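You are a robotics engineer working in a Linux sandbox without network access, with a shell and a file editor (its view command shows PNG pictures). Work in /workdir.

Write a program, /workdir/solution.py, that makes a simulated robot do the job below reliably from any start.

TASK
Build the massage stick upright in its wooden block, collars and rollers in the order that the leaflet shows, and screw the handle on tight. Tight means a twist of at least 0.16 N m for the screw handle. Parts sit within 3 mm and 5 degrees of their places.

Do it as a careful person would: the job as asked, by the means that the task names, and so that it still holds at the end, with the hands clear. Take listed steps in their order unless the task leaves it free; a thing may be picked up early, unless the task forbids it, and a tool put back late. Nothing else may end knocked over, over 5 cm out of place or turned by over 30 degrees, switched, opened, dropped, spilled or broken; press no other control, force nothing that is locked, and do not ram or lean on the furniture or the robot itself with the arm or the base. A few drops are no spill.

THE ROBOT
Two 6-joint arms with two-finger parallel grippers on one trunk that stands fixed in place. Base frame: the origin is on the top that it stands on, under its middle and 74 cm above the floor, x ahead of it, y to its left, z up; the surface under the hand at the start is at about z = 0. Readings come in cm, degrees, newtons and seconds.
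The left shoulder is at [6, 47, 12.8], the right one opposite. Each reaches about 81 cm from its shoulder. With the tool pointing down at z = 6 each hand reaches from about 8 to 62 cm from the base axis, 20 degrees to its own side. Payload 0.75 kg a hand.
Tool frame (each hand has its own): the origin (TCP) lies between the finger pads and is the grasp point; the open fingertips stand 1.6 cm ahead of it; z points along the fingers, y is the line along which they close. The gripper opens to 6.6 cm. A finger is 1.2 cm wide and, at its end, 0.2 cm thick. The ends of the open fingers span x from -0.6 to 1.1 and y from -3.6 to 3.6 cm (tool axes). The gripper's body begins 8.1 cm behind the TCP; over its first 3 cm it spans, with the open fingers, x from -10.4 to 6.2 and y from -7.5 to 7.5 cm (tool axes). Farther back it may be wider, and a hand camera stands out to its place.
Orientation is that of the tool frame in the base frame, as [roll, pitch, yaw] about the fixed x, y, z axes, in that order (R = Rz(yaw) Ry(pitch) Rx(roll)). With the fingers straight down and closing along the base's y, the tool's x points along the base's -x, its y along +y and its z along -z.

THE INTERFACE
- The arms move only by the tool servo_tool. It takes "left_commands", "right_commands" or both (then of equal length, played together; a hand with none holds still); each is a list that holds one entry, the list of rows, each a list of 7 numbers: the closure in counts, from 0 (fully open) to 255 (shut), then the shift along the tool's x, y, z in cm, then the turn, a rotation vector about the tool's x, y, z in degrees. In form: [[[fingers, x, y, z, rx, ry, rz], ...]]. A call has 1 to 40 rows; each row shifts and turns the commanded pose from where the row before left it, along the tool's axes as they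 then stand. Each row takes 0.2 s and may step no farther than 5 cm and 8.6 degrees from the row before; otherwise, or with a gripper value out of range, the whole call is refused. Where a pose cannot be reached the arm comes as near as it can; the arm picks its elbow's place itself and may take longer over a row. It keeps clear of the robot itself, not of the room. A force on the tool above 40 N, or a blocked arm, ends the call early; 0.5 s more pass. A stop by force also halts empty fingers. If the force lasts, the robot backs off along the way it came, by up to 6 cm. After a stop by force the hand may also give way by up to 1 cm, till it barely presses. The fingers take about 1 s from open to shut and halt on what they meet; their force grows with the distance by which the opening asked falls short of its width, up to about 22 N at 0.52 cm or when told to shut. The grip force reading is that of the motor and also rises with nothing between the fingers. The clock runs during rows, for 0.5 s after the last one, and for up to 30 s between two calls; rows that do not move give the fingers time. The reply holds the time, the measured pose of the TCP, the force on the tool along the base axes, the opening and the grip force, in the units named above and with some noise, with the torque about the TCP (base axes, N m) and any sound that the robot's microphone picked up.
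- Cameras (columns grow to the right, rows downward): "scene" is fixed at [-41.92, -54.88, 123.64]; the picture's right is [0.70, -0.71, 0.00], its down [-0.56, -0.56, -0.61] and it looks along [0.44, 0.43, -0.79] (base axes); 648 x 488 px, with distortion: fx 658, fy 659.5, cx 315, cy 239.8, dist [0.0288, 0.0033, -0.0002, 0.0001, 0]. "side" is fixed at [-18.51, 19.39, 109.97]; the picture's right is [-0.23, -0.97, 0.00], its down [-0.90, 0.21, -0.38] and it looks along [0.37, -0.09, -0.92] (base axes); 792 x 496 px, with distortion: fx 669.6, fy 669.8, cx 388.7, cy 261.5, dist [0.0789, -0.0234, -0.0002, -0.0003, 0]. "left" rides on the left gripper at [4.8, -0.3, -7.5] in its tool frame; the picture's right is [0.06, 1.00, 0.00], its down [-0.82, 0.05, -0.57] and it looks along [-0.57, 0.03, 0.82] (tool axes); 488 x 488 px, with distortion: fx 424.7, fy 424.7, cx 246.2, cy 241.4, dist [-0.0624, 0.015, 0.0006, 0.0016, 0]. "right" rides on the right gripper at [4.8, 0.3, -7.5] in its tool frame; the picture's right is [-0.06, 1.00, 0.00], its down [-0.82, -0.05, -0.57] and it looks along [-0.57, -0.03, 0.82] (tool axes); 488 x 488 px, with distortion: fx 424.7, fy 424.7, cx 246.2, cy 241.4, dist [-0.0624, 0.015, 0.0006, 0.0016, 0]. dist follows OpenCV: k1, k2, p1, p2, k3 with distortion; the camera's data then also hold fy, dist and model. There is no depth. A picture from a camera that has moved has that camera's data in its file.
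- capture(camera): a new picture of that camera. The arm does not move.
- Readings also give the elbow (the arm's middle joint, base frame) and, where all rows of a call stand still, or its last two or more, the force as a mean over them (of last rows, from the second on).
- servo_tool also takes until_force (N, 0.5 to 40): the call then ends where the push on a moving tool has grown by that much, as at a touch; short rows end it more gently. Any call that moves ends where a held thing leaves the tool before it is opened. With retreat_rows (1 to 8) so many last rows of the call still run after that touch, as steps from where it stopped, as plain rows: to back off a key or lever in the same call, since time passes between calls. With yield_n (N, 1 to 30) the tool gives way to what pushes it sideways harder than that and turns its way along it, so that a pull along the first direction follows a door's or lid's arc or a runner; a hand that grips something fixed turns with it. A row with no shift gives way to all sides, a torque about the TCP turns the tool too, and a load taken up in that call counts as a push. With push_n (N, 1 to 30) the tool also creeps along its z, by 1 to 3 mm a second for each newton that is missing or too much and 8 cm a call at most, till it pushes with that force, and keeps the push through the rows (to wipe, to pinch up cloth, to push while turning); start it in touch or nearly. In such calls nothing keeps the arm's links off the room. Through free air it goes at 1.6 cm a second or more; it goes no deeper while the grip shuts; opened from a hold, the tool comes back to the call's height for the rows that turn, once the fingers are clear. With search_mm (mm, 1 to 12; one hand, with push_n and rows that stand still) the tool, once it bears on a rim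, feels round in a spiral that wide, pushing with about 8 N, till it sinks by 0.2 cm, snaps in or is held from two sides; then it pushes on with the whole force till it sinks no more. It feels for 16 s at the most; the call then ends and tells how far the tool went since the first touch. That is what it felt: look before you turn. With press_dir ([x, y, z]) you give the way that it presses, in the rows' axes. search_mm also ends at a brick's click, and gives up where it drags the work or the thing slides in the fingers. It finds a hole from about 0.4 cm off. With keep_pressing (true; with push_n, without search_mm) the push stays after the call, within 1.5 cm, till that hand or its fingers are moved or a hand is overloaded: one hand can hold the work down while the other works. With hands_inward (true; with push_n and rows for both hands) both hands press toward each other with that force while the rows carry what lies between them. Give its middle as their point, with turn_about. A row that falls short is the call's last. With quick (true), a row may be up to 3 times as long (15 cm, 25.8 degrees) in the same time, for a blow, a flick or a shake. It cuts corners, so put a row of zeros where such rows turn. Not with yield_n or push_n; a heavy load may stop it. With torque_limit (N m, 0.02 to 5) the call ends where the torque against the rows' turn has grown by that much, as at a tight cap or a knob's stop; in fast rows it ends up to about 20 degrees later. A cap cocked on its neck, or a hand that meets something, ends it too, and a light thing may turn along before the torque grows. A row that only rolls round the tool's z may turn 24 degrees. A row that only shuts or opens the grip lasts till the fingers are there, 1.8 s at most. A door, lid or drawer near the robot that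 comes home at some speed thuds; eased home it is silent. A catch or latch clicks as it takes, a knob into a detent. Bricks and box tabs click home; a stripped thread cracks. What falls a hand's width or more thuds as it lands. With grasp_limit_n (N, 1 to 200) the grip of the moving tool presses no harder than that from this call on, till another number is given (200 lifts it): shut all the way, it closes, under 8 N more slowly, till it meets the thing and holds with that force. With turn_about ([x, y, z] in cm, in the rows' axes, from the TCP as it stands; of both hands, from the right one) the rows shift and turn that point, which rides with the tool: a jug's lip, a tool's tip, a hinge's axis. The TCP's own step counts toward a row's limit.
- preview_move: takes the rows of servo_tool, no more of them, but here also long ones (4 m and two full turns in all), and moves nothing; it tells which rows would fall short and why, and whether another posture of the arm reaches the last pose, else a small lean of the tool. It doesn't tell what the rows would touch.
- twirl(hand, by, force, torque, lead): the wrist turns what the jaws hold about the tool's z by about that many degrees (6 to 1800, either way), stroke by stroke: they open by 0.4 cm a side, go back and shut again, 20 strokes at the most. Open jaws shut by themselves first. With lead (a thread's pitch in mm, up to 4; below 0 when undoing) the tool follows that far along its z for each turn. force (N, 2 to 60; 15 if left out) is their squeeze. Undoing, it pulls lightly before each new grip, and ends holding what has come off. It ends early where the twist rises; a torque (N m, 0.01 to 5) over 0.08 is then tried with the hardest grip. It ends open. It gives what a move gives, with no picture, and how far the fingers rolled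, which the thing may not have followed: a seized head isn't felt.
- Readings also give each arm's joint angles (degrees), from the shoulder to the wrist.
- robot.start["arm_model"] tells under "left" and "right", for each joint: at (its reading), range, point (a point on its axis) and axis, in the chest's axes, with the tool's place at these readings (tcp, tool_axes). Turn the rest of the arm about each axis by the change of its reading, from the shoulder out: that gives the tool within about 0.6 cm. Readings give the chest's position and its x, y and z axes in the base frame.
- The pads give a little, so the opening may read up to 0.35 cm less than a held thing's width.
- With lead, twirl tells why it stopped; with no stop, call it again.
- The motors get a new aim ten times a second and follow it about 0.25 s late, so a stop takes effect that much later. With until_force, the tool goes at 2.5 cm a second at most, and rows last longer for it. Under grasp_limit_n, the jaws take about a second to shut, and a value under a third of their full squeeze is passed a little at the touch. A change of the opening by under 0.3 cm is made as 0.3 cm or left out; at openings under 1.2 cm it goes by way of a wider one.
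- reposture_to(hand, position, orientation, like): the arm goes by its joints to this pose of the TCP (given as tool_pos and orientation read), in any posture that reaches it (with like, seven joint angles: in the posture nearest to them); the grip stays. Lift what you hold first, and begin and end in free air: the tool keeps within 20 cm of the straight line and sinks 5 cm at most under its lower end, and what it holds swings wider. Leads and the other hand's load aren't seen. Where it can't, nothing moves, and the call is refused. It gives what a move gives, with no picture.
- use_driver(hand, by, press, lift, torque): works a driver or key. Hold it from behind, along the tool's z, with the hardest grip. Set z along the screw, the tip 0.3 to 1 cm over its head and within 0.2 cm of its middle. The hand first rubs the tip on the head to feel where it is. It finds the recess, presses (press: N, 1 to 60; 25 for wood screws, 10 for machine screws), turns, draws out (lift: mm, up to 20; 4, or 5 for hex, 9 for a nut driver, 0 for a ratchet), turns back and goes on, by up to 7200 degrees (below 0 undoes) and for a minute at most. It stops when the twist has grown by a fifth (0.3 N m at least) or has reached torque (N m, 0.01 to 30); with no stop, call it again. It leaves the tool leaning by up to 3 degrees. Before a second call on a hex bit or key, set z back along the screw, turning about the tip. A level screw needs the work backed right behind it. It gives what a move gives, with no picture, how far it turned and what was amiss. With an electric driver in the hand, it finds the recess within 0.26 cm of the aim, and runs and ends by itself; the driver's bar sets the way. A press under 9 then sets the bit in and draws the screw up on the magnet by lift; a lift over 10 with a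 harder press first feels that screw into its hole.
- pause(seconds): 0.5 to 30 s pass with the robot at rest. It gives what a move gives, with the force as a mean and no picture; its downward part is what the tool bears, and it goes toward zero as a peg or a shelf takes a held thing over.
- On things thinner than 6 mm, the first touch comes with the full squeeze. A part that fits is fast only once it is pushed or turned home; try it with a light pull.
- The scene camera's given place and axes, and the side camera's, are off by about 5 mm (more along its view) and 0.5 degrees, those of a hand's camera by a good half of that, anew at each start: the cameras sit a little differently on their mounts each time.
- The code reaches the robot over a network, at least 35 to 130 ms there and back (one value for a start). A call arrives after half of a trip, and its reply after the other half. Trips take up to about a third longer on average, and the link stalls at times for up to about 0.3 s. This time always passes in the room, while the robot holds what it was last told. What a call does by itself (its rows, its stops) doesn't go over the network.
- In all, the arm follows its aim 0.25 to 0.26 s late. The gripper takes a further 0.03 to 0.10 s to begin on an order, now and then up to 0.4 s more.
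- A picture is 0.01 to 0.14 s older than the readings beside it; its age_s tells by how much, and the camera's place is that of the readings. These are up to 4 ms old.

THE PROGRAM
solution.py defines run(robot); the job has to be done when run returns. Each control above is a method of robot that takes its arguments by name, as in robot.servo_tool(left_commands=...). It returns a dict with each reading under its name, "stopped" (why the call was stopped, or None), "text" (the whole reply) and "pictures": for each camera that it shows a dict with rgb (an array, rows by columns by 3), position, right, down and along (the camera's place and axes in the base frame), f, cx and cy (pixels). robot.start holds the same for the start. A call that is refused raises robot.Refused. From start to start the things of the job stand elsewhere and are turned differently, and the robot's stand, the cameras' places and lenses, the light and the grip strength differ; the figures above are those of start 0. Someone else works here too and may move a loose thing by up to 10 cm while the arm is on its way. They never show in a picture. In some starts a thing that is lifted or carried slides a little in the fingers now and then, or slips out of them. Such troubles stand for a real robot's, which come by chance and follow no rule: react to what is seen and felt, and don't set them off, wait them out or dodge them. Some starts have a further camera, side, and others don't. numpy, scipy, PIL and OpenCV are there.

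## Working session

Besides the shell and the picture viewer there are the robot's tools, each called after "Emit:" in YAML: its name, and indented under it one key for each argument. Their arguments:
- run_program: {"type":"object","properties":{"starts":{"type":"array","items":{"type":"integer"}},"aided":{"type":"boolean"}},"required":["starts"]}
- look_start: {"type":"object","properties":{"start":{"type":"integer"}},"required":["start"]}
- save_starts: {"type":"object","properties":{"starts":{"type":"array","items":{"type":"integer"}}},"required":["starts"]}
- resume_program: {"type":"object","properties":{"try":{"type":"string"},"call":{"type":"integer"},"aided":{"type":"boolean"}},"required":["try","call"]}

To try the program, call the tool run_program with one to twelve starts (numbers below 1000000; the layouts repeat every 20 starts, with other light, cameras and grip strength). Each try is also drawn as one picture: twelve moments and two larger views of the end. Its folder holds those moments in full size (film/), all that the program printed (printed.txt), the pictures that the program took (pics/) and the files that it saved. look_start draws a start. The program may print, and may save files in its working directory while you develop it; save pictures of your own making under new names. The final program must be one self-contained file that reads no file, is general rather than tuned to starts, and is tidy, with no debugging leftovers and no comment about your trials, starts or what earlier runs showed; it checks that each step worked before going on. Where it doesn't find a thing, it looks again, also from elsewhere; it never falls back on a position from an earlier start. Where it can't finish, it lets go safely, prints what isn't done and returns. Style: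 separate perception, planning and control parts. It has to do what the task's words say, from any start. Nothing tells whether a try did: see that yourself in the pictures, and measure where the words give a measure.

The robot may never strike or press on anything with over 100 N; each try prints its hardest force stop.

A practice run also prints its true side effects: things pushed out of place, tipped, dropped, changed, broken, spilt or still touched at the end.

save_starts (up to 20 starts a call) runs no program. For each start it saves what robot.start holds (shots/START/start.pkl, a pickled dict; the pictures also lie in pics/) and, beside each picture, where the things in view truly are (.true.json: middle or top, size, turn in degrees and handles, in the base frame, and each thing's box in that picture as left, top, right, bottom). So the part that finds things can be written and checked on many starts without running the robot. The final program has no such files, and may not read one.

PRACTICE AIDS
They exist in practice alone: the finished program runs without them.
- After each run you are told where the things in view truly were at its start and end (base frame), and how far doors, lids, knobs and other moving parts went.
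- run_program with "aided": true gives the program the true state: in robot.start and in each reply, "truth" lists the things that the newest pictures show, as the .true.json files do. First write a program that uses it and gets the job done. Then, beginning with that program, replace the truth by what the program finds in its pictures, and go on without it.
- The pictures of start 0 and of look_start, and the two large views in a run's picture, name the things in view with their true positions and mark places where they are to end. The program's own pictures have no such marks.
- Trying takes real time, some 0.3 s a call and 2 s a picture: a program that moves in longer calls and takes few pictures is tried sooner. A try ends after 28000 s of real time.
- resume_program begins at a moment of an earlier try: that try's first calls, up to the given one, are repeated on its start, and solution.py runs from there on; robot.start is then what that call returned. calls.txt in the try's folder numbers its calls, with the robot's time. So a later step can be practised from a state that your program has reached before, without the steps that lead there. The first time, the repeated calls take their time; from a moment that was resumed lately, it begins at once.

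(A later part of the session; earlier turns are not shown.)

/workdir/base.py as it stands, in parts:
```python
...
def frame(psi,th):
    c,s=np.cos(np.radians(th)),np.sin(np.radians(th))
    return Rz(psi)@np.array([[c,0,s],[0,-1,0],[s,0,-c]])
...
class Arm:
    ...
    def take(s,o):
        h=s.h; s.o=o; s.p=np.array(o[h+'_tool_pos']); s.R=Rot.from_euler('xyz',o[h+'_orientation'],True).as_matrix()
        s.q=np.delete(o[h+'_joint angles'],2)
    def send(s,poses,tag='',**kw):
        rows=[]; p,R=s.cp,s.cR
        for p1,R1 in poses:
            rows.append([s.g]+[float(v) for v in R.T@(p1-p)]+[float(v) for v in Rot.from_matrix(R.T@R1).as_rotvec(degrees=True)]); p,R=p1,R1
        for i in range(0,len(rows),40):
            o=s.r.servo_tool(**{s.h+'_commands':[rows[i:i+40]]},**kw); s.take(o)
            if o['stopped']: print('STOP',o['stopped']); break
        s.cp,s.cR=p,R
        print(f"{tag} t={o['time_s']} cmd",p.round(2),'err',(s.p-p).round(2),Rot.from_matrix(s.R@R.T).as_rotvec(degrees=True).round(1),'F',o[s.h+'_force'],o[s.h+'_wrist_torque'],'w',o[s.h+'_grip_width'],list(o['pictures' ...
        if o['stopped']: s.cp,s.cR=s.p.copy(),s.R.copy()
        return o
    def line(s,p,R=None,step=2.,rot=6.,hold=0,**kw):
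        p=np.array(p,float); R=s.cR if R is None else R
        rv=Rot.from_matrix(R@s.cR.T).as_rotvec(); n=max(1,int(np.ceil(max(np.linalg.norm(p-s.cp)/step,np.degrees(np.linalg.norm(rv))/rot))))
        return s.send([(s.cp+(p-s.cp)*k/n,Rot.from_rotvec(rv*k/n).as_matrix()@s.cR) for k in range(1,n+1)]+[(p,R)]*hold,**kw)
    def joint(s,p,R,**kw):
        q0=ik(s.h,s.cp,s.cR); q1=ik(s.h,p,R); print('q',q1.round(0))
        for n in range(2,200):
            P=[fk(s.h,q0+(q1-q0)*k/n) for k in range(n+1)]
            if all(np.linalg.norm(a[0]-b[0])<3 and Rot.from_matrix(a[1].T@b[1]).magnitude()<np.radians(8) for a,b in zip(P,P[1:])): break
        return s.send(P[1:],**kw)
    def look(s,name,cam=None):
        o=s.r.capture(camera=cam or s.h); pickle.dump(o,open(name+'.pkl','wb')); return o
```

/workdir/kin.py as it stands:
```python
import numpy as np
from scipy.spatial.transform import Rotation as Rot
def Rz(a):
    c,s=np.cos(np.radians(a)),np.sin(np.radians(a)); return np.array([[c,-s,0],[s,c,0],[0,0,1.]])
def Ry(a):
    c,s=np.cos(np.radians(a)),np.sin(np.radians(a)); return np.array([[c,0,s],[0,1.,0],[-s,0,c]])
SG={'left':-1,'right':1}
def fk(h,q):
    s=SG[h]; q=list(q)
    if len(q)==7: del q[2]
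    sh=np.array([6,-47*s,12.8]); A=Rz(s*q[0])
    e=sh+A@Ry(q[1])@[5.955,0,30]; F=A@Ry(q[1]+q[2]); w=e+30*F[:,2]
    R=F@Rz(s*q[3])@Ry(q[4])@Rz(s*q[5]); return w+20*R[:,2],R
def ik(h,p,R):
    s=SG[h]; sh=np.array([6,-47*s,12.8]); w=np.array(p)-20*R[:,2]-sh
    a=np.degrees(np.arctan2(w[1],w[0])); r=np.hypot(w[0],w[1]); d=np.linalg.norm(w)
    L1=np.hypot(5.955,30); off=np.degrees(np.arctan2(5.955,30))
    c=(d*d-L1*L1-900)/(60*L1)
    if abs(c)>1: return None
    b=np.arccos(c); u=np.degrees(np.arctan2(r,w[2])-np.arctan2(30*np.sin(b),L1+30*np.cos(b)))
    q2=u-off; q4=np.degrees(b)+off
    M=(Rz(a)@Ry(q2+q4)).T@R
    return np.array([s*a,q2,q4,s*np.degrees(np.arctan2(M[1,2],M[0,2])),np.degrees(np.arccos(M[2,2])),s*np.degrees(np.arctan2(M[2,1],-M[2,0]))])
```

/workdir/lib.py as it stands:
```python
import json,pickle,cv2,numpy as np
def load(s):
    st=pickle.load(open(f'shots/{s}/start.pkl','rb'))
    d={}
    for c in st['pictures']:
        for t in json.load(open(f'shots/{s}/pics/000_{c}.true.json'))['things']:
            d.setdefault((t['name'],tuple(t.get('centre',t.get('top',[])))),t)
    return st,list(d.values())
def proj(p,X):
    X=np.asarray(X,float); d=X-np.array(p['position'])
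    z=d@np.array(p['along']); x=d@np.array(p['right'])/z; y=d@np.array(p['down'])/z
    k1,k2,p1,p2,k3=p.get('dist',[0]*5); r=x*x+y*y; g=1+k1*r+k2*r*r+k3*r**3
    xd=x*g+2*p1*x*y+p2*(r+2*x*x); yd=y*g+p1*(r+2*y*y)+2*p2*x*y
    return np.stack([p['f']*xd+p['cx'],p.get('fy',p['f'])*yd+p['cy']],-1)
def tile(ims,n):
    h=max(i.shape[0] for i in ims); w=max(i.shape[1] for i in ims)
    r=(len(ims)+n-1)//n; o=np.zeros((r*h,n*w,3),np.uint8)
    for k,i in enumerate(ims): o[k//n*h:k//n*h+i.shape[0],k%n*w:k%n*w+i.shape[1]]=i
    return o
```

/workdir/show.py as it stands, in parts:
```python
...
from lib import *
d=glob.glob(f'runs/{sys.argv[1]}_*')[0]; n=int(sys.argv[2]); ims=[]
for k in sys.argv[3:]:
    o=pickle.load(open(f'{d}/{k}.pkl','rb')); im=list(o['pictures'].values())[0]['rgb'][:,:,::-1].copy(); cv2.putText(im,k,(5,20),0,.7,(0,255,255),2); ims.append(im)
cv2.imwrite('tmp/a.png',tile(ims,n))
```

View /workdir/tmp/a.png

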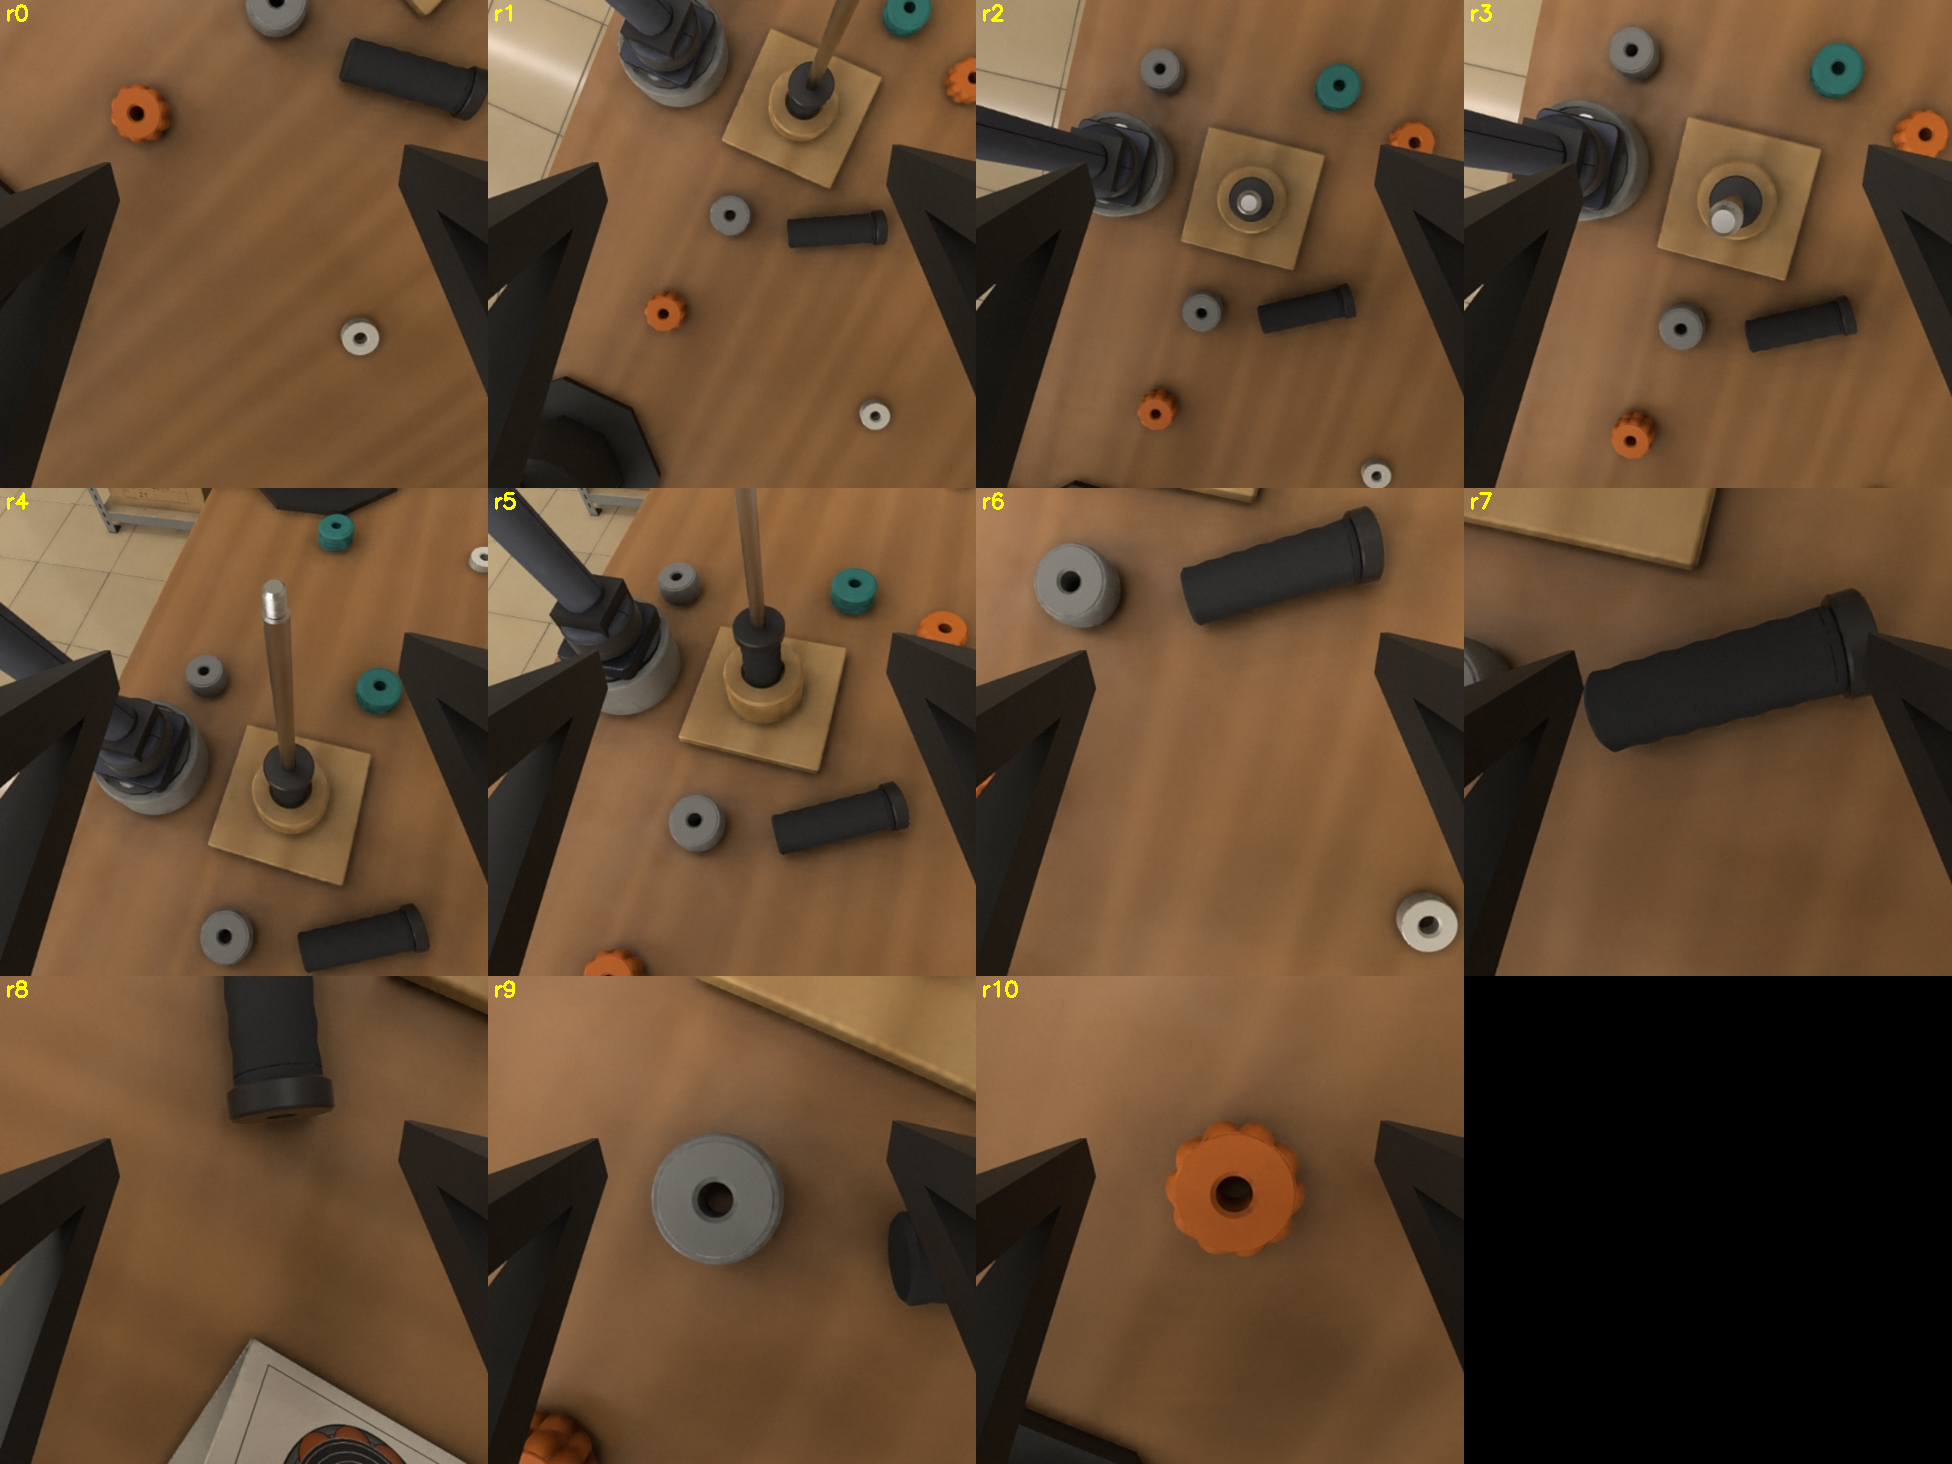

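```bash
cd /workdir; cat > zoom.py <<'E'
import sys,glob
from lib import *
d=glob.glob(f'runs/{sys.argv[1]}_*')[0]; n=int(sys.argv[2]); ims=[]
for k in sys.argv[3:]:
    k,x,y,r=k.split(','); x,y,r=int(x),int(y),int(r)
    o=pickle.load(open(f'{d}/{k}.pkl','rb')); im=list(o['pictures'].values())[0]['rgb'][:,:,::-1].copy()
    im=cv2.getRectSubPix(im,(2*r+1,2*r+1),(x,y)); im=cv2.resize(im,(480,480),interpolation=cv2.INTER_CUBIC)
    im=(255*(im/255.)**.7).astype(np.uint8)
    cv2.putText(im,f'{k} x{480/(2*r+1):.2f}',(5,20),0,.7,(0,255,255),2); ims.append(im)
cv2.imwrite('tmp/a.png',tile(ims,n))
E
python3 zoom.py 003 4 r3,268,208,47 r4,276,120,39 r5,273,180,59 r6,451,435,39 r9,229,222,79 r10,258,212,79 s3,330,130,159 d3,440,200,159
```

```text
(no output)
```

View /workdir/tmp/a.png

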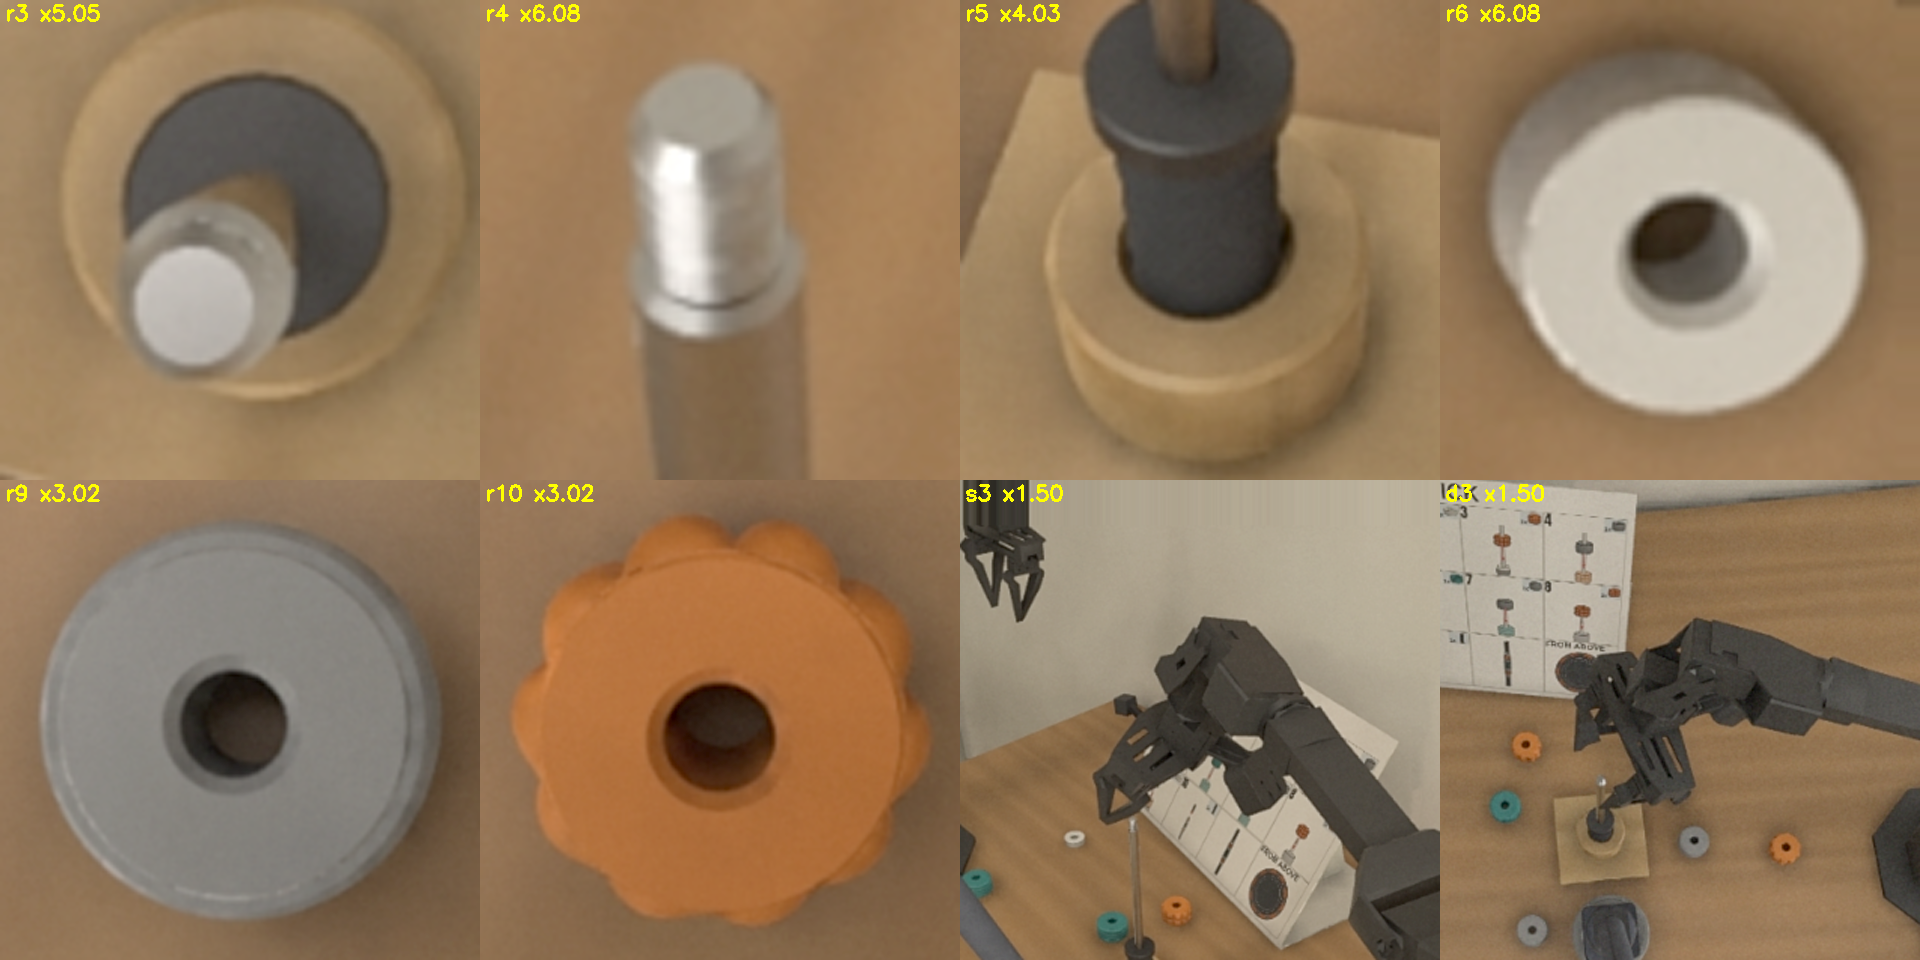

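```bash
cd /workdir; python3 -c "
from lib import *; from kin import *
for s in range(0,20,2):
    st,T=load(s)
    for h in ['left','right']:
        p=st['pictures'][h]; R=Rot.from_euler('xyz',st[h+'_orientation'],True).as_matrix()
        print(s,h,(R.T@(p['position']-st[h+'_tool_pos'])).round(2),(R.T@p['along']).round(3),(R.T@p['right']).round(3),p['f'],p['cx'],p['cy'],p['dist'][:2])
"
cat >> base.py <<'E'
def rays(p,uv):
    K=np.array([[p['f'],0,p['cx']],[0,p['fy'],p['cy']],[0,0,1]])
    n=cv2.undistortPoints(np.asarray(uv,float).reshape(-1,1,2),K,np.array(p['dist'])).reshape(-1,2)
    d=n[:,:1]*p['right']+n[:,1:]*p['down']+p['along']; return d/np.linalg.norm(d,axis=1,keepdims=True)
def grey_disc(p,r):
    im=p['rgb'].astype(float); m=((im[...,2]>.8*im[...,0])&(im[...,1]>70)).astype(np.uint8)
    c=max(cv2.findContours(m,cv2.RETR_EXTERNAL,cv2.CHAIN_APPROX_NONE)[0],key=cv2.contourArea)[:,0]
    d=rays(p,c); n=np.linalg.lstsq(d,np.ones(len(d)),rcond=None)[0]; ca=1/np.linalg.norm(n)
    return p['position']+n*ca*r/np.tan(np.arccos(ca)+.5/425)
def settle(A,p,n=3):
    for k in range(n): A.line(A.cp+np.array(p)-A.p,tag='settle')
def tr(o,names): print([(t['name'],t['centre'],t['yaw'],t['tilt']) for t in o['truth'] if any(n in t['name'] for n in names)])
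E
cat > exp.py <<'E'
def run(robot):
    R=Arm(robot,'right')
    R.joint([18,-20,25],frame(140,20),tag='j')
    R.line([12,-12,6],frame(120,30),tag='j'); o=R.look('r0')
    c=grey_disc(o['pictures']['right'],2.05); print('top',c)
    g=c+[0,0,-1]-R.R[:,2]*.6
    settle(R,g+[0,0,2],2); settle(R,g,2); R.look('r1')
    R.g=255; R.line(R.cp,hold=2,tag='shut'); R.look('r2')
    R.line(R.cp+[0,0,10]); R.line([13.5,-10,34],frame(110,30)); o=R.look('r3')
    R.line([13.5,-3,32]); R.look('r4')
    settle(R,[13.5,0,32],2); R.look('r5')
    settle(R,[13.5,0,31],2); R.look('r6'); tr(R.look('s6','scene'),['smooth','rod'])
    pickle.dump((R.cp,R.cR),open('cmd.pkl','wb'))
E
cat kin.py base.py exp.py > solution.py
```

```text
0 left [ 4.8  -0.22 -7.58] [-0.574  0.035  0.818] [ 0.059  0.998 -0.001] 424.7 246.2 241.4 [-0.0624  0.015 ]
0 right [ 4.8   0.33 -7.49] [-0.574 -0.035  0.818] [-0.06   0.998 -0.   ] 424.7 246.2 241.4 [-0.0624  0.015 ]
2 left [ 4.78 -0.22 -7.55] [-0.574  0.035  0.818] [ 0.061  0.998 -0.   ] 424.7 246.2 241.4 [-0.0624  0.015 ]
2 right [ 4.82  0.35 -7.47] [-0.574 -0.034  0.818] [-0.058  0.998  0.   ] 424.7 246.2 241.4 [-0.0624  0.015 ]
4 left [ 4.79 -0.2  -7.56] [-0.575  0.035  0.817] [ 0.059  0.998 -0.001] 424.7 246.2 241.4 [-0.0624  0.015 ]
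4 right [ 4.81  0.29 -7.48] [-0.575 -0.033  0.818] [-0.059  0.998 -0.001] 424.7 246.2 241.4 [-0.0624  0.015 ]
6 left [ 4.79 -0.23 -7.55] [-0.574  0.033  0.818] [0.06  0.998 0.002] 424.7 246.2 241.4 [-0.0624  0.015 ]
6 right [ 4.79  0.35 -7.49] [-0.573 -0.037  0.818] [-0.061  0.998  0.003] 424.7 246.2 241.4 [-0.0624  0.015 ]
8 left [ 4.79 -0.2  -7.56] [-0.573  0.034  0.819] [0.061 0.998 0.001] 424.7 246.2 241.4 [-0.0624  0.015 ]
8 right [ 4.83  0.32 -7.48] [-0.575 -0.034  0.818] [-0.059  0.998 -0.   ] 424.7 246.2 241.4 [-0.0624  0.015 ]
10 left [ 4.78 -0.18 -7.55] [-0.574  0.035  0.818] [ 0.059  0.998 -0.001] 424.7 246.2 241.4 [-0.0624  0.015 ]
10 right [ 4.78  0.32 -7.48] [-0.574 -0.035  0.818] [-0.06   0.998 -0.   ] 424.7 246.2 241.4 [-0.0624  0.015 ]
12 left [ 4.8  -0.2  -7.55] [-0.573  0.034  0.818] [0.06  0.998 0.001] 424.7 246.2 241.4 [-0.0624  0.015 ]
12 right [ 4.8   0.35 -7.48] [-0.573 -0.034  0.819] [-0.059  0.998 -0.   ] 424.7 246.2 241.4 [-0.0624  0.015 ]
14 left [ 4.76 -0.23 -7.57] [-0.576  0.034  0.817] [ 0.058  0.998 -0.001] 424.7 246.2 241.4 [-0.0624  0.015 ]
14 right [ 4.8   0.34 -7.47] [-0.575 -0.036  0.818] [-0.062  0.998  0.   ] 424.7 246.2 241.4 [-0.0624  0.015 ]
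16 left [ 4.81 -0.23 -7.53] [-0.573  0.033  0.819] [0.058 0.998 0.   ] 424.7 246.2 241.4 [-0.0624  0.015 ]
16 right [ 4.79  0.32 -7.49] [-0.573 -0.034  0.819] [-0.061  0.998 -0.001] 424.7 246.2 241.4 [-0.0624  0.015 ]
18 left [ 4.79 -0.19 -7.55] [-0.574  0.034  0.818] [0.059 0.998 0.001] 424.7 246.2 241.4 [-0.0624  0.015 ]
18 right [ 4.86  0.35 -7.42] [-0.573 -0.034  0.819] [-0.06   0.998  0.   ] 424.7 246.2 241.4 [-0.0624  0.015 ]
```

Emit:
run_program:
  starts: [3]
  aided: true

```text
start 3: the program ran to its end; ended at 22 s after 22 calls; force stops 4, the hardest at 46 N; side effects: none; picture: runs/004_start3/film.png
truly, at the start (base frame, cm): end collar middle [34.3, -25.6, 0.5], turned -76.0 degrees; knobbly roller middle [27.2, 9.1, 1.2], turned -162.0 degrees; smooth roller middle [11.5, -12.4, 1.2], turned 176.0 degrees; ribbed roller middle [10.3, 32.7, 1.2], turned 167.0 degrees; ribbed roller middle [18.9, 12.5, 1.2], turned -125.0 degrees; smooth roller middle [1.7, 10.1, 1.2], turned -14.0 degrees; knobbly roller middle [9.4, -24.5, 1.2], turned -17.0 degrees; end collar middle [27.4, 32.5, 0.5], turned -109.0 degrees; screw handle middle [21.6, -9.5, 1.7], turned -151.0 degrees; leaflet middle [46.3, 14.1, 13.3], turned -101.0 degrees; handled rod middle [13.5, 0.0, 14.6], turned -90.0 degrees
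truly, at the end (base frame, cm): end collar middle [34.3, -25.6, 0.5], turned -76.0 degrees; knobbly roller middle [27.2, 9.1, 1.2], turned -162.0 degrees; smooth roller middle [3.1, -8.1, 1.2], turned 166.0 degrees; ribbed roller middle [10.3, 32.7, 1.2], turned 167.0 degrees; ribbed roller middle [18.9, 12.5, 1.2], turned -125.0 degrees; smooth roller middle [1.7, 10.1, 1.2], turned -14.0 degrees; knobbly roller middle [9.4, -24.5, 1.2], turned -17.0 degrees; end collar middle [27.4, 32.5, 0.5], turned -109.0 degrees; screw handle middle [21.6, -9.5, 1.7], turned -151.0 degrees; handled rod middle [13.5, 0.0, 14.6], turned -90.0 degrees; wooden block middle [13.5, 0.0, 2.3], turned -90.0 degrees; leaflet middle [46.3, 14.1, 13.3], turned -101.0 degrees
1.2] [-0.1, -0.02, 0.03] w 6.6 []
j t=4.7 cmd [ 12. -12.   6.] err [0.24 0.15 0.39] [ 0.1 -0.8  0.4] F [0.3, 0.1, 1.9] [-0.07, 0.02, 0.07] w 6.6 []
top [  5.26278356 -11.94735165  -0.42084318]
STOP stopped in row 5 (right hand): the force on the tool passed its limit at 42 N (the readings are from after the stop); the commanded pose is now the measured one
settle t=6.8 cmd [  5.17 -12.36   0.71] err [1.83 1.99 3.11] [ 4.2  0.8 -5.3] F [0.3, -2.3, 5.8] [-0.04, 0.17, 0.0] w 6.6 []
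STOP stopped in row 2 (right hand): the force on the tool passed its limit at 44 N (the readings are from after the stop); the commanded pose is now the measured one
settle t=8.1 cmd [  5.41 -12.21   1.1 ] err [1.21 1.92 2.6 ] [ 3.6  2.1 -4.5] F [-0.6, -1.0, 4.4] [0.0, 0.08, -0.11] w 6.6 []
STOP stopped in row 3 (right hand): the force on the tool passed its limit at 45 N (the readings are from after the stop); the commanded pose is now the measured one
settle t=9.5 cmd [  5.41 -12.21  -0.9 ] err [0.5  2.71 4.35] [ 5.7  3.1 -3.5] F [0.0, 1.1, 3.9] [0.03, 0.23, -0.04] w 6.6 []
STOP stopped in row 3 (right hand): the force on the tool passed its limit at 46 N (the readings are from after the stop); the commanded pose is now the measured one
settle t=10.8 cmd [  5.41 -12.21  -0.9 ] err [0.6  2.81 4.42] [ 2.5 -0.1  0.1] F [-1.1, 0.4, 6.3] [-1.01, -0.25, -0.05] w 6.6 []
shut t=12.8 cmd [ 6.01 -9.4   3.52] err [ 0.01 -0.01  0.03] [-0.1  0.1 -0.3] F [-0.3, -0.3, -0.4] [0.04, 0.03, 0.07] w 0.0 []
 t=14.3 cmd [ 6.01 -9.4  13.52] err [-0.13 -0.32 -0.59] [-0.8  0.3 -0.5] F [-0.6, 0.6, -1.7] [0.03, -0.04, -0.09] w 0.0 []
 t=17.1 cmd [ 13.5 -10.   34. ] err [-0.16 -0.36 -0.09] [-0.1 -0.  -0. ] F [-1.6, -2.4, -2.5] [0.06, 0.0, 0.0] w 0.0 []
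 t=18.5 cmd [13.5 -3.  32. ] err [-0.24 -0.27 -0.03] [-0.5 -0.1  0. ] F [-1.2, -2.7, -1.6] [-0.1, 0.06, 0.06] w 0.0 []
settle t=19.5 cmd [13.74  0.27 32.03] err [ 0.05 -0.22  0.15] [-0.3 -0.2 -0.1] F [-1.6, -4.6, -3.2] [0.09, 0.0, -0.03] w 0.0 []
settle t=20.2 cmd [13.45  0.22 31.85] err [ 0.06 -0.05  0.33] [-0.1 -0.2  0. ] F [0.6, 1.2, 1.9] [-0.04, 0.06, 0.05] w 0.0 []
settle t=21.0 cmd [13.44  0.05 30.67] err [ 0.1   0.17 -0.45] [-1.1  0.1 -0.4] F [1.0, 5.1, 2.4] [-0.07, 0.04, 0.06] w 0.0 []
settle t=21.8 cmd [13.4  -0.17 31.45] err [ 0.08  0.16 -1.04] [-1.5  0.1 -0.1] F [-0.5, 0.4, -2.4] [0.09, -0.02, -0.03] w 0.0 []
[('smooth roller', [3.1, -8.1, 1.2], 166.0, 0), ('smooth roller', [1.7, 10.1, 1.2], -14.0, 0), ('handled rod', [13.5, 0.0, 14.6], -90.0, 0)]
```

```bash
cd /workdir; cat > tmp/col.py <<'E'
import sys; sys.path.insert(0,'.')
from lib import *
RY=[2.5,5,5,0,7.5,10,10,10,10,10,0,10,0,10,0,0,10,5,10,7.5]
pts={}
for s in range(20):
    st,T=load(s)
    for c in ['scene','side']:
        p=st['pictures'][c]; im=p['rgb'].astype(np.float32)
        def samp(X):
            uv=proj(p,X).astype(np.float32); v=cv2.remap(im,uv[None,:,0],uv[None,:,1],cv2.INTER_LINEAR)[0]; v=v[v.sum(1)>0]
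            L=np.log(v+4); return np.stack([L[:,0]-L[:,1],L[:,2]-L[:,1],L[:,1]],1)
        g=np.mgrid[-5:32:1,-32:32:1,0:1].reshape(3,-1).T; f=samp(g); tb=np.median(f,0)
        pts.setdefault('tableabs',[]).append(tb)
        a=np.linspace(0,6.28,16); ring=np.stack([np.cos(a),np.sin(a),0*a],1)
        for t in T:
            if 'oll' in t['name']:
                pts.setdefault(t['name'],[]).append(np.median(samp(ring*t['size'][0]*.33+[t['centre'][0],t['centre'][1],t['size'][2]]),0)-tb)
            if t['name']=='screw handle': pts.setdefault(t['name'],[]).append(np.median(samp(ring*.5+t['centre']),0)-tb)
        pts.setdefault('block',[]).append(np.median(samp(ring*4.6+[13.5,RY[s],1.2]),0)-tb)
for k,v in pts.items():
    v=np.array(v); print(k,len(v)); print(np.percentile(v,[3,15,50,85,97],axis=0).T.round(2))
E
python3 tmp/col.py; python3 show.py 004 4 r0 r1 r5 r6
```

```text
tableabs 40
[[ 0.26  0.28  0.33  0.36  0.39]
 [-0.53 -0.51 -0.45 -0.41 -0.38]
 [ 4.18  4.27  4.45  4.55  4.6 ]]
end collar 80
[[-0.29 -0.28 -0.25 -0.09 -0.01]
 [ 0.02  0.1   0.33  0.37  0.46]
 [-0.22 -0.04  0.42  0.68  0.73]]
knobbly roller 80
[[ 0.02  0.13  0.27  0.3   0.32]
 [-0.43 -0.39 -0.31 -0.16 -0.02]
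 [-0.28 -0.15 -0.03  0.05  0.1 ]]
smooth roller 80
[[-0.31 -0.3  -0.29 -0.2  -0.03]
 [ 0.08  0.31  0.39  0.41  0.44]
 [-0.18 -0.08  0.15  0.21  0.26]]
ribbed roller 80
[[-1.08 -1.06 -1.   -0.61 -0.17]
 [ 0.16  0.29  0.37  0.39  0.41]
 [-0.26 -0.1   0.06  0.12  0.19]]
screw handle 40
[[-0.34 -0.32 -0.3  -0.26 -0.15]
 [ 0.29  0.38  0.42  0.46  0.48]
 [-1.08 -0.95 -0.79 -0.71 -0.68]]
block 40
[[-0.22 -0.09 -0.07 -0.06 -0.06]
 [-0.02 -0.01 -0.    0.01  0.31]
 [-0.08  0.01  0.05  0.1   0.11]]
```

View /workdir/tmp/a.png

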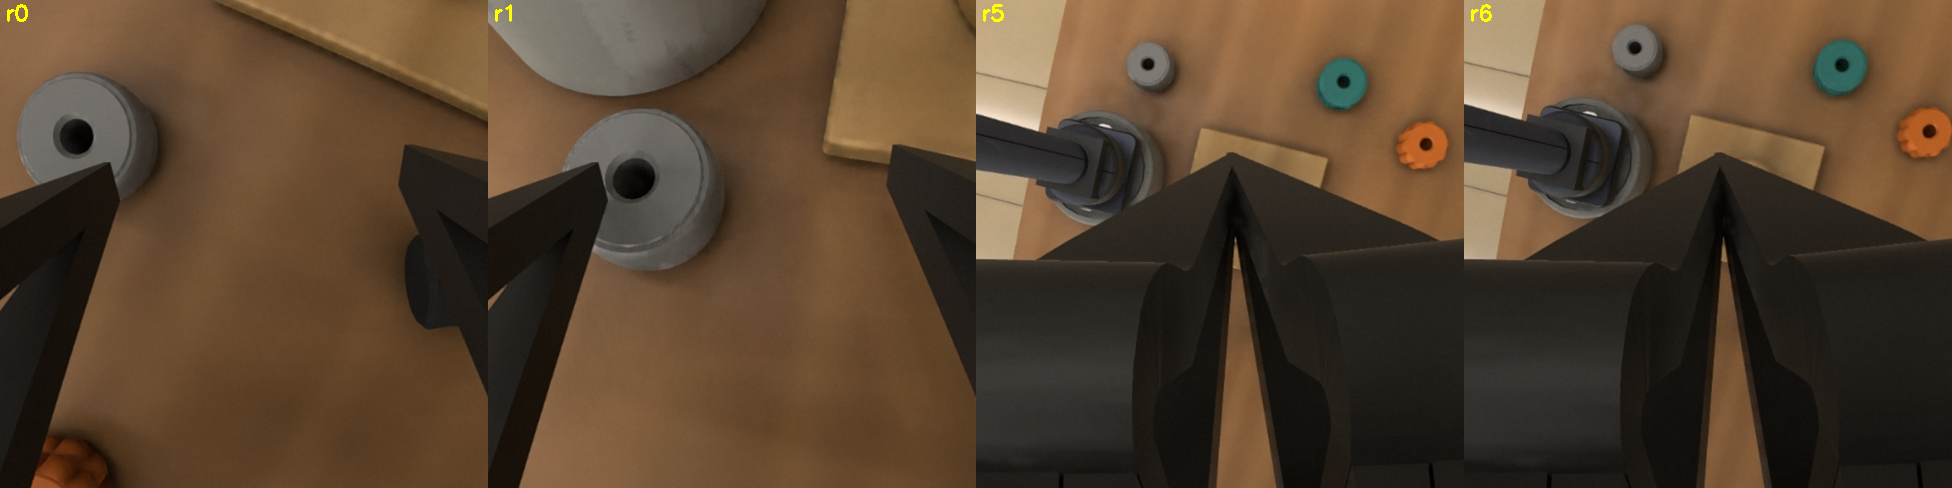

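```bash
cd /workdir; mkdir -p src; cat > src/p0.py <<'E'
import cv2
import numpy as np
from scipy.optimize import least_squares
from scipy.spatial.transform import Rotation

UP = np.array([0.0, 0.0, 1.0])


def unit(v):
    v = np.asarray(v, float)
    return v / np.linalg.norm(v, axis=-1, keepdims=True)


def basis(axis):
    """A rotation whose third column is the given axis."""
    z = unit(axis)
    x = unit(np.cross([0.0, 1.0, 0.0] if abs(z[2]) > 0.7 else UP, z))
    return np.column_stack([x, np.cross(z, x), z])


def circle(count):
    a = np.arange(count) * 2 * np.pi / count
    return np.column_stack([np.cos(a), np.sin(a)])


def lathe(profile, count=72):
    """Points on the circles (height, radius) of a body of revolution."""
    return np.vstack([np.column_stack([r * circle(count), np.full(count, z)]) for z, r in profile])


PROFILE = {
    "collar": [(-0.45, 1.5), (0.45, 1.5)],
    "smooth": [(-1.2, 1.75), (-0.95, 1.95), (-0.4, 2.04), (0.4, 2.04), (0.95, 1.95), (1.2, 1.75)],
    "ribbed": [(-1.2, 1.8), (-0.9, 2.04), (0.9, 2.04), (1.2, 1.8)],
    "knobbly": [(-1.2, 1.75), (-0.6, 2.02), (0.6, 2.02), (1.2, 1.75)],
}


class View:
    def __init__(self, picture):
        self.rgb = picture["rgb"]
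        self.pos = np.array(picture["position"], float)
        self.axes = Rotation.from_matrix(np.column_stack([picture[k] for k in ("right", "down", "along")])).as_matrix()
        self.focal = np.array([picture["f"], picture.get("fy", picture["f"])])
        self.middle = np.array([picture["cx"], picture["cy"]])
        self.dist = np.array(picture.get("dist", np.zeros(5)), float)
        logs = np.log(cv2.GaussianBlur(self.rgb.astype(np.float32), (0, 0), 0.8) + 4)
        red, blue, light = logs[..., 0] - logs[..., 1], logs[..., 2] - logs[..., 1], logs[..., 1]
        wood = (red > 0.2) & (red < 0.5) & (blue < -0.28) & (blue > -0.75)
        self.wood = [np.median(c[wood]) for c in (red, blue, light)] if wood.sum() > 500 else [0.33, -0.45, 4.45]
        red, blue, self.light = red - self.wood[0], blue - self.wood[1], light - self.wood[2]
        self.red, self.blue = red, blue
        self.orange = 1.6 * red - 1.8 * blue
        self.teal = -1.4 * red - blue
        self.plain = 1.6 * blue - 1.2 * red

    def project(self, points):
        local = (np.asarray(points, float) - self.pos) @ self.axes
        depth = np.maximum(local[..., 2], 0.1)
        x, y = local[..., 0] / depth, local[..., 1] / depth
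        k1, k2, p1, p2, k3 = self.dist
        r = np.minimum(x * x + y * y, 2.0)
        gain = 1 + r * (k1 + r * (k2 + r * k3))
        bent = [x * gain + 2 * p1 * x * y + p2 * (r + 2 * x * x), y * gain + p1 * (r + 2 * y * y) + 2 * p2 * x * y]
        return np.stack(bent, -1) * self.focal + self.middle

    def rays(self, pixels):
        flat = (np.asarray(pixels, float) - self.middle) / self.focal
        ideal = cv2.undistortPoints(flat.reshape(-1, 1, 2), np.eye(3), self.dist).reshape(flat.shape)
        return unit(np.concatenate([ideal, np.ones_like(ideal[..., :1])], -1)) @ self.axes.T

    def on_level(self, pixels, height):
        rays = self.rays(pixels)
        return self.pos + rays * (height - self.pos[2]) / np.minimum(rays[..., 2:], -1e-3)

    def mask(self, kind):
        plain = (self.plain > 0.6) & (self.teal < 0.3)
        if kind == "knobbly":
            return self.orange > 0.55
        if kind == "ribbed":
            return self.teal > 0.35
        if kind == "collar":
            return plain & (self.light > 0.42)
        if kind == "smooth":
            return plain & (self.light > -0.35) & (self.light < 0.45)
        return (self.plain > 0.3) & (self.teal < 0.3) & (self.light < -0.42)


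def sample(image, pixels):
    grid = np.asarray(pixels, np.float32).reshape(-1, np.shape(pixels)[-2], 2)
    values = cv2.remap(image.astype(np.float32), grid, None, cv2.INTER_LINEAR, borderValue=(np.nan,) * 3)
    return values.reshape(np.shape(pixels)[:-1] + image.shape[2:])


def find_edges(image, starts, normals, reach):
    """Where the image falls most steeply along each normal: (offset in pixels, size of the fall)."""
    steps = np.arange(-reach - 2, reach + 2.01, 0.5)
    lines = sample(image, starts[:, None] + normals[:, None] * steps[:, None])
    fall = np.nan_to_num(lines[:, :-6] - lines[:, 6:])
    best = np.argmax(fall[:, 1:-1] * (1 - 0.3 * (steps[4:-4] / reach) ** 2), 1) + 1
    before, at, after = (fall[np.arange(len(best)), best + k] for k in (-1, 0, 1))
    shift = np.clip(0.5 * (after - before) / np.maximum(2 * at - before - after, 1e-6), -1, 1)
    return steps[3:-3][best] + 0.5 * shift, at


def fit_ring(view, kind, centre, axis=UP):
    """Fits a ring's outline. Gives its middle and the share of the outline that was found."""
    body = lathe(PROFILE[kind]) @ basis(axis).T
    normals = circle(90)
    image = {"knobbly": view.orange, "ribbed": view.teal}.get(kind, view.plain)
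    centre = np.array(centre, float)
    for share in (0.3, 0.2, 0.14, 0.14):
        pixels = view.project(centre + body)
        rim = np.argmax(normals @ pixels.T, 1)
        size = np.ptp(pixels, axis=0).max() / 2
        offset, fall = find_edges(image, pixels[rim], normals, max(2.0, round(share * size)))
        edges = pixels[rim] + normals * offset[:, None]
        good = (fall > 0.15) & (sample(view.plain, edges + 3 * normals) < 0.7) & (sample(image, edges - 3 * normals) > 0.45)
        if good.sum() < 25:
            return centre, 0.0
        slack = 0.4 + size * (0.05 if kind == "knobbly" else 0.005)
        misfit = lambda c: np.sum((view.project(c + body[rim]) - edges) * normals, 1)[good]
        centre = least_squares(misfit, centre, loss="cauchy", f_scale=slack).x
    view.dbg = getattr(view, 'dbg', []) + [(edges[good], view.project(centre + body[rim]))]
    return centre, np.sum(np.abs(misfit(centre)) < 2 * slack) / len(normals)


def find_rings(view):
    found = []
    for kind, profile in PROFILE.items():
        half, radius = np.max(profile, 0)
        mask = cv2.morphologyEx(view.mask(kind).astype(np.uint8), cv2.MORPH_OPEN, np.ones((3, 3)))
        _, _, stats, middles = cv2.connectedComponentsWithStats(mask)
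        for stat, pixel in zip(stats[1:], middles[1:]):
            guess = view.on_level(pixel, half)
            area = np.pi * (radius * view.focal[0] / ((guess - view.pos) @ view.axes[:, 2])) ** 2
            if 0.25 < stat[4] / area < 2.0 and stat[4] > 30:
                centre, quality = fit_ring(view, kind, guess)
                if quality > 0.5:
                    found.append((kind, centre, quality))
    return found
E
cat > tmp/t1.py <<'E'
import sys; sys.path.insert(0,'.')
from lib import *
exec(open('src/p0.py').read())
st,T=load(3); ims=[]
for k in ['r0','r1','r2','r3','r4','r5','r6','r9','r10']:
    v=View(pickle.load(open(f'runs/003_start3/{k}.pkl','rb'))['pictures']['right'])
    print(k,np.round(v.wood,2))
    for kind,c,q in find_rings(v):
        t=min((t for t in T if kind in t['name']),key=lambda t:np.linalg.norm(c-t['centre']))
        print('   ',kind,c.round(2),(c-t['centre']).round(2),round(q,2),round(np.linalg.norm(c-v.pos)/np.linalg.norm(t['centre']-v.pos),3))
E
python3 tmp/t1.py
```

```text
r0 [ 0.33 -0.44  4.5 ]
    collar [ 34.84 -23.64   2.16] [0.54 1.96 1.66] 1.0 0.96
    smooth [ 12.09 -12.15   2.32] [0.59 0.25 1.12] 0.51 0.966
    knobbly [ 10.57 -24.12   1.41] [1.17 0.38 0.21] 1.0 0.985
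r1 [ 0.33 -0.44  4.52]
    collar [ 35.75 -23.04   3.06] [1.45 2.56 2.56] 0.96 0.955
    smooth [ 13.19 -11.49   2.59] [1.69 0.91 1.39] 1.0 0.966
    ribbed [19.4  13.97  1.83] [0.5  1.47 0.63] 0.66 1.004
    knobbly [27.39  9.95  4.04] [0.19 0.85 2.84] 0.58 0.957
    knobbly [ 11.73 -23.63   1.46] [2.33 0.87 0.26] 1.0 0.985
r2 [ 0.33 -0.44  4.47]
    collar [14.66  0.7  13.82] [-19.64  26.3   13.32] 1.0 0.558
    collar [ 36.28 -22.72   3.09] [1.98 2.88 2.59] 0.71 0.953
    smooth [ 3.05 10.21  2.33] [1.35 0.11 1.13] 1.0 0.97
    smooth [ 13.74 -11.32   2.51] [2.24 1.08 1.31] 1.0 0.965
    ribbed [19.95 13.84  1.65] [1.05 1.34 0.45] 1.0 1.002
    knobbly [28.19 10.47  3.18] [0.99 1.37 1.98] 0.59 0.973
    knobbly [ 12.26 -23.79   1.12] [ 2.86  0.71 -0.08] 1.0 0.991
r3 [ 0.32 -0.43  4.56]
    collar [14.38 -1.01  2.85] [-19.92  24.59   2.35] 0.56 0.711
    smooth [ 2.79 10.13  2.04] [1.09 0.03 0.84] 1.0 0.974
    smooth [14.76  0.55  4.  ] [ 3.26 12.95  2.8 ] 0.71 0.873
    smooth [ 13.56 -11.42   2.32] [2.06 0.98 1.12] 1.0 0.964
    ribbed [19.68 13.68  1.79] [0.78 1.18 0.59] 1.0 0.998
    knobbly [28.14 10.58  2.5 ] [0.94 1.48 1.3 ] 0.79 0.987
    knobbly [ 12.09 -23.81   1.22] [2.69 0.69 0.02] 1.0 0.988
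r4 [ 0.32 -0.44  4.57]
    collar [27.87 30.85  4.44] [ 0.47 -1.65  3.94] 0.54 0.936
    collar [ 8.14 19.45  2.28] [-19.26 -13.05   1.78] 0.62 0.819
    smooth [  3.04  35.58 -14.04] [  1.34  25.48 -15.24] 0.64 1.574
    smooth [ 3.64 10.1   1.57] [ 1.94 -0.    0.37] 0.98 0.979
    smooth [ 13.92 -11.86   2.39] [2.42 0.54 1.19] 0.93 0.961
    ribbed [11.4  33.92  1.22] [1.1  1.22 0.02] 0.86 1.014
    ribbed [20.61 13.5   1.59] [1.71 1.   0.39] 0.99 1.007
r5 [ 0.33 -0.44  4.57]
    smooth [3.06 9.69 1.  ] [ 1.36 -0.41 -0.2 ] 0.98 0.987
    smooth [ 12.41 -10.54  20.64] [ 0.91  1.86 19.44] 0.54 0.483
    smooth [ 13.51 -12.52   2.08] [ 2.01 -0.12  0.88] 0.94 0.961
    ribbed [20.   13.32  1.16] [ 1.1   0.82 -0.04] 1.0 1.013
    knobbly [28.3   9.16  2.6 ] [1.1  0.06 1.4 ] 0.59 0.981
r6 [ 0.32 -0.41  4.61]
    collar [ 35.42 -24.44   1.83] [1.12 1.16 1.33] 1.0 0.966
    smooth [ 12.51 -12.82   1.57] [ 1.01 -0.42  0.37] 0.97 0.968
r9 [ 0.32 -0.42  4.42]
    smooth [ 11.97 -12.15   1.8 ] [0.47 0.25 0.6 ] 1.0 0.955
r10 [ 0.33 -0.44  4.42]
    knobbly [  9.82 -24.17   1.53] [0.42 0.33 0.33] 1.0 0.975
```

```bash
cd /workdir; python3 - <<'E'
s=open('src/p0.py').read()
s=s.replace("""        logs = np.log(cv2.GaussianBlur(self.rgb.astype(np.float32), (0, 0), 0.8) + 4)
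""","""        smooth = cv2.GaussianBlur(self.rgb.astype(np.float32), (0, 0), 0.8) + 4
        logs = np.log(smooth)
""").replace("""        self.red, self.blue = red, blue
""","""        self.red, self.blue = red, blue
        tint = smooth / np.exp(self.wood[2] + np.array([self.wood[0], 0, self.wood[1]])).astype(np.float32)
        self.grey = tint[..., 1]
        self.cool = 0.5 * (tint[..., 1] + tint[..., 2]) - tint[..., 0]
""").replace("find_edges(image, pixels[rim]","find_edges(-view.cool if kind == 'knobbly' else view.cool, pixels[rim]").replace("(fall > 0.15)","(fall > 0.08)")
s=s.replace('"smooth": [(-1.2, 1.75), (-0.95, 1.95), (-0.4, 2.04), (0.4, 2.04), (0.95, 1.95), (1.2, 1.75)]','"smooth": [(-1.2, 1.8), (-1.1, 1.95), (-0.85, 2.05), (0.85, 2.05), (1.1, 1.95), (1.2, 1.8)]')
open('src/p0.py','w').write(s)
s=open('base.py').read()
s=s.replace('''        print(f"{tag} t=''','''        if tag: print(f"{tag} t=''').replace("tag='settle'","tag=''").replace(",list(o['pictures']))",",o.get('sound',''))").replace("; print('q',q1.round(0))","")
s+='''
def see(A,name): return View(A.look(name)['pictures'][A.h])
def pick(A,kind,xy,psi,th=30):
    A.line([xy[0],xy[1],12],frame(psi,th))
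    for k in range(2):
        c=min((c for kk,c,q in find_rings(see(A,f'p{k}')) if kk==kind),key=lambda c:np.linalg.norm(c[:2]-xy)); print('ring',c.round(2))
        settle(A,c+[0,0,4],1)
    g=c+[0,0,.3]-A.R[:,2]*.6
    settle(A,g+[0,0,1.5],2); settle(A,g,1); A.look('p2')
    A.g=255; A.line(A.cp,hold=2,tag='shut'); A.look('p3')
def saveq(*As): pickle.dump({A.h:(A.cp,A.cR,A.g,A.o) for A in As},open('cmd.pkl','wb'))
def loadq(robot,run):
    import glob
    out=[]
    for h,(p,R,g,o) in pickle.load(open(glob.glob(f'/workdir/runs/{run}_*')[0]+'/cmd.pkl','rb')).items():
        A=Arm.__new__(Arm); A.r=robot; A.h=h; A.take(o); A.cp,A.cR,A.g=p,R,g; out.append(A)
    return out
'''
open('base.py','w').write(s)
E
python3 tmp/t1.py | awk '$(NF-1)>0.9{print $1,$NF}' | sort | tr '\n' ' '
cat > exp.py <<'E'
def run(robot):
    R=Arm(robot,'right')
    R.joint([18,-20,25],frame(140,20))
    pick(R,'smooth',[10,-12],90)
    R.line(R.cp+[0,0,10]); R.line([13.5,-10,34],frame(110,30)); o=R.look('r3')
    R.line([13.5,-3,32]); R.look('r4')
    settle(R,[13.5,0,32],2); R.look('r5')
    settle(R,[13.5,0,31],2); R.look('r6'); tr(R.look('s6','scene'),['smooth','rod']); R.line(R.cp,tag='end')
    saveq(R)
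E
cat kin.py src/p0.py base.py exp.py > solution.py
```

```text
collar 0.983 knobbly 0.973 knobbly 0.987 knobbly 0.988 knobbly 0.99 knobbly 0.99 r0 ] ribbed 0.99 ribbed 0.992 ribbed 0.993 ribbed 0.997 smooth 1.005 smooth 1.012 smooth 1.016 smooth 1.049 
```

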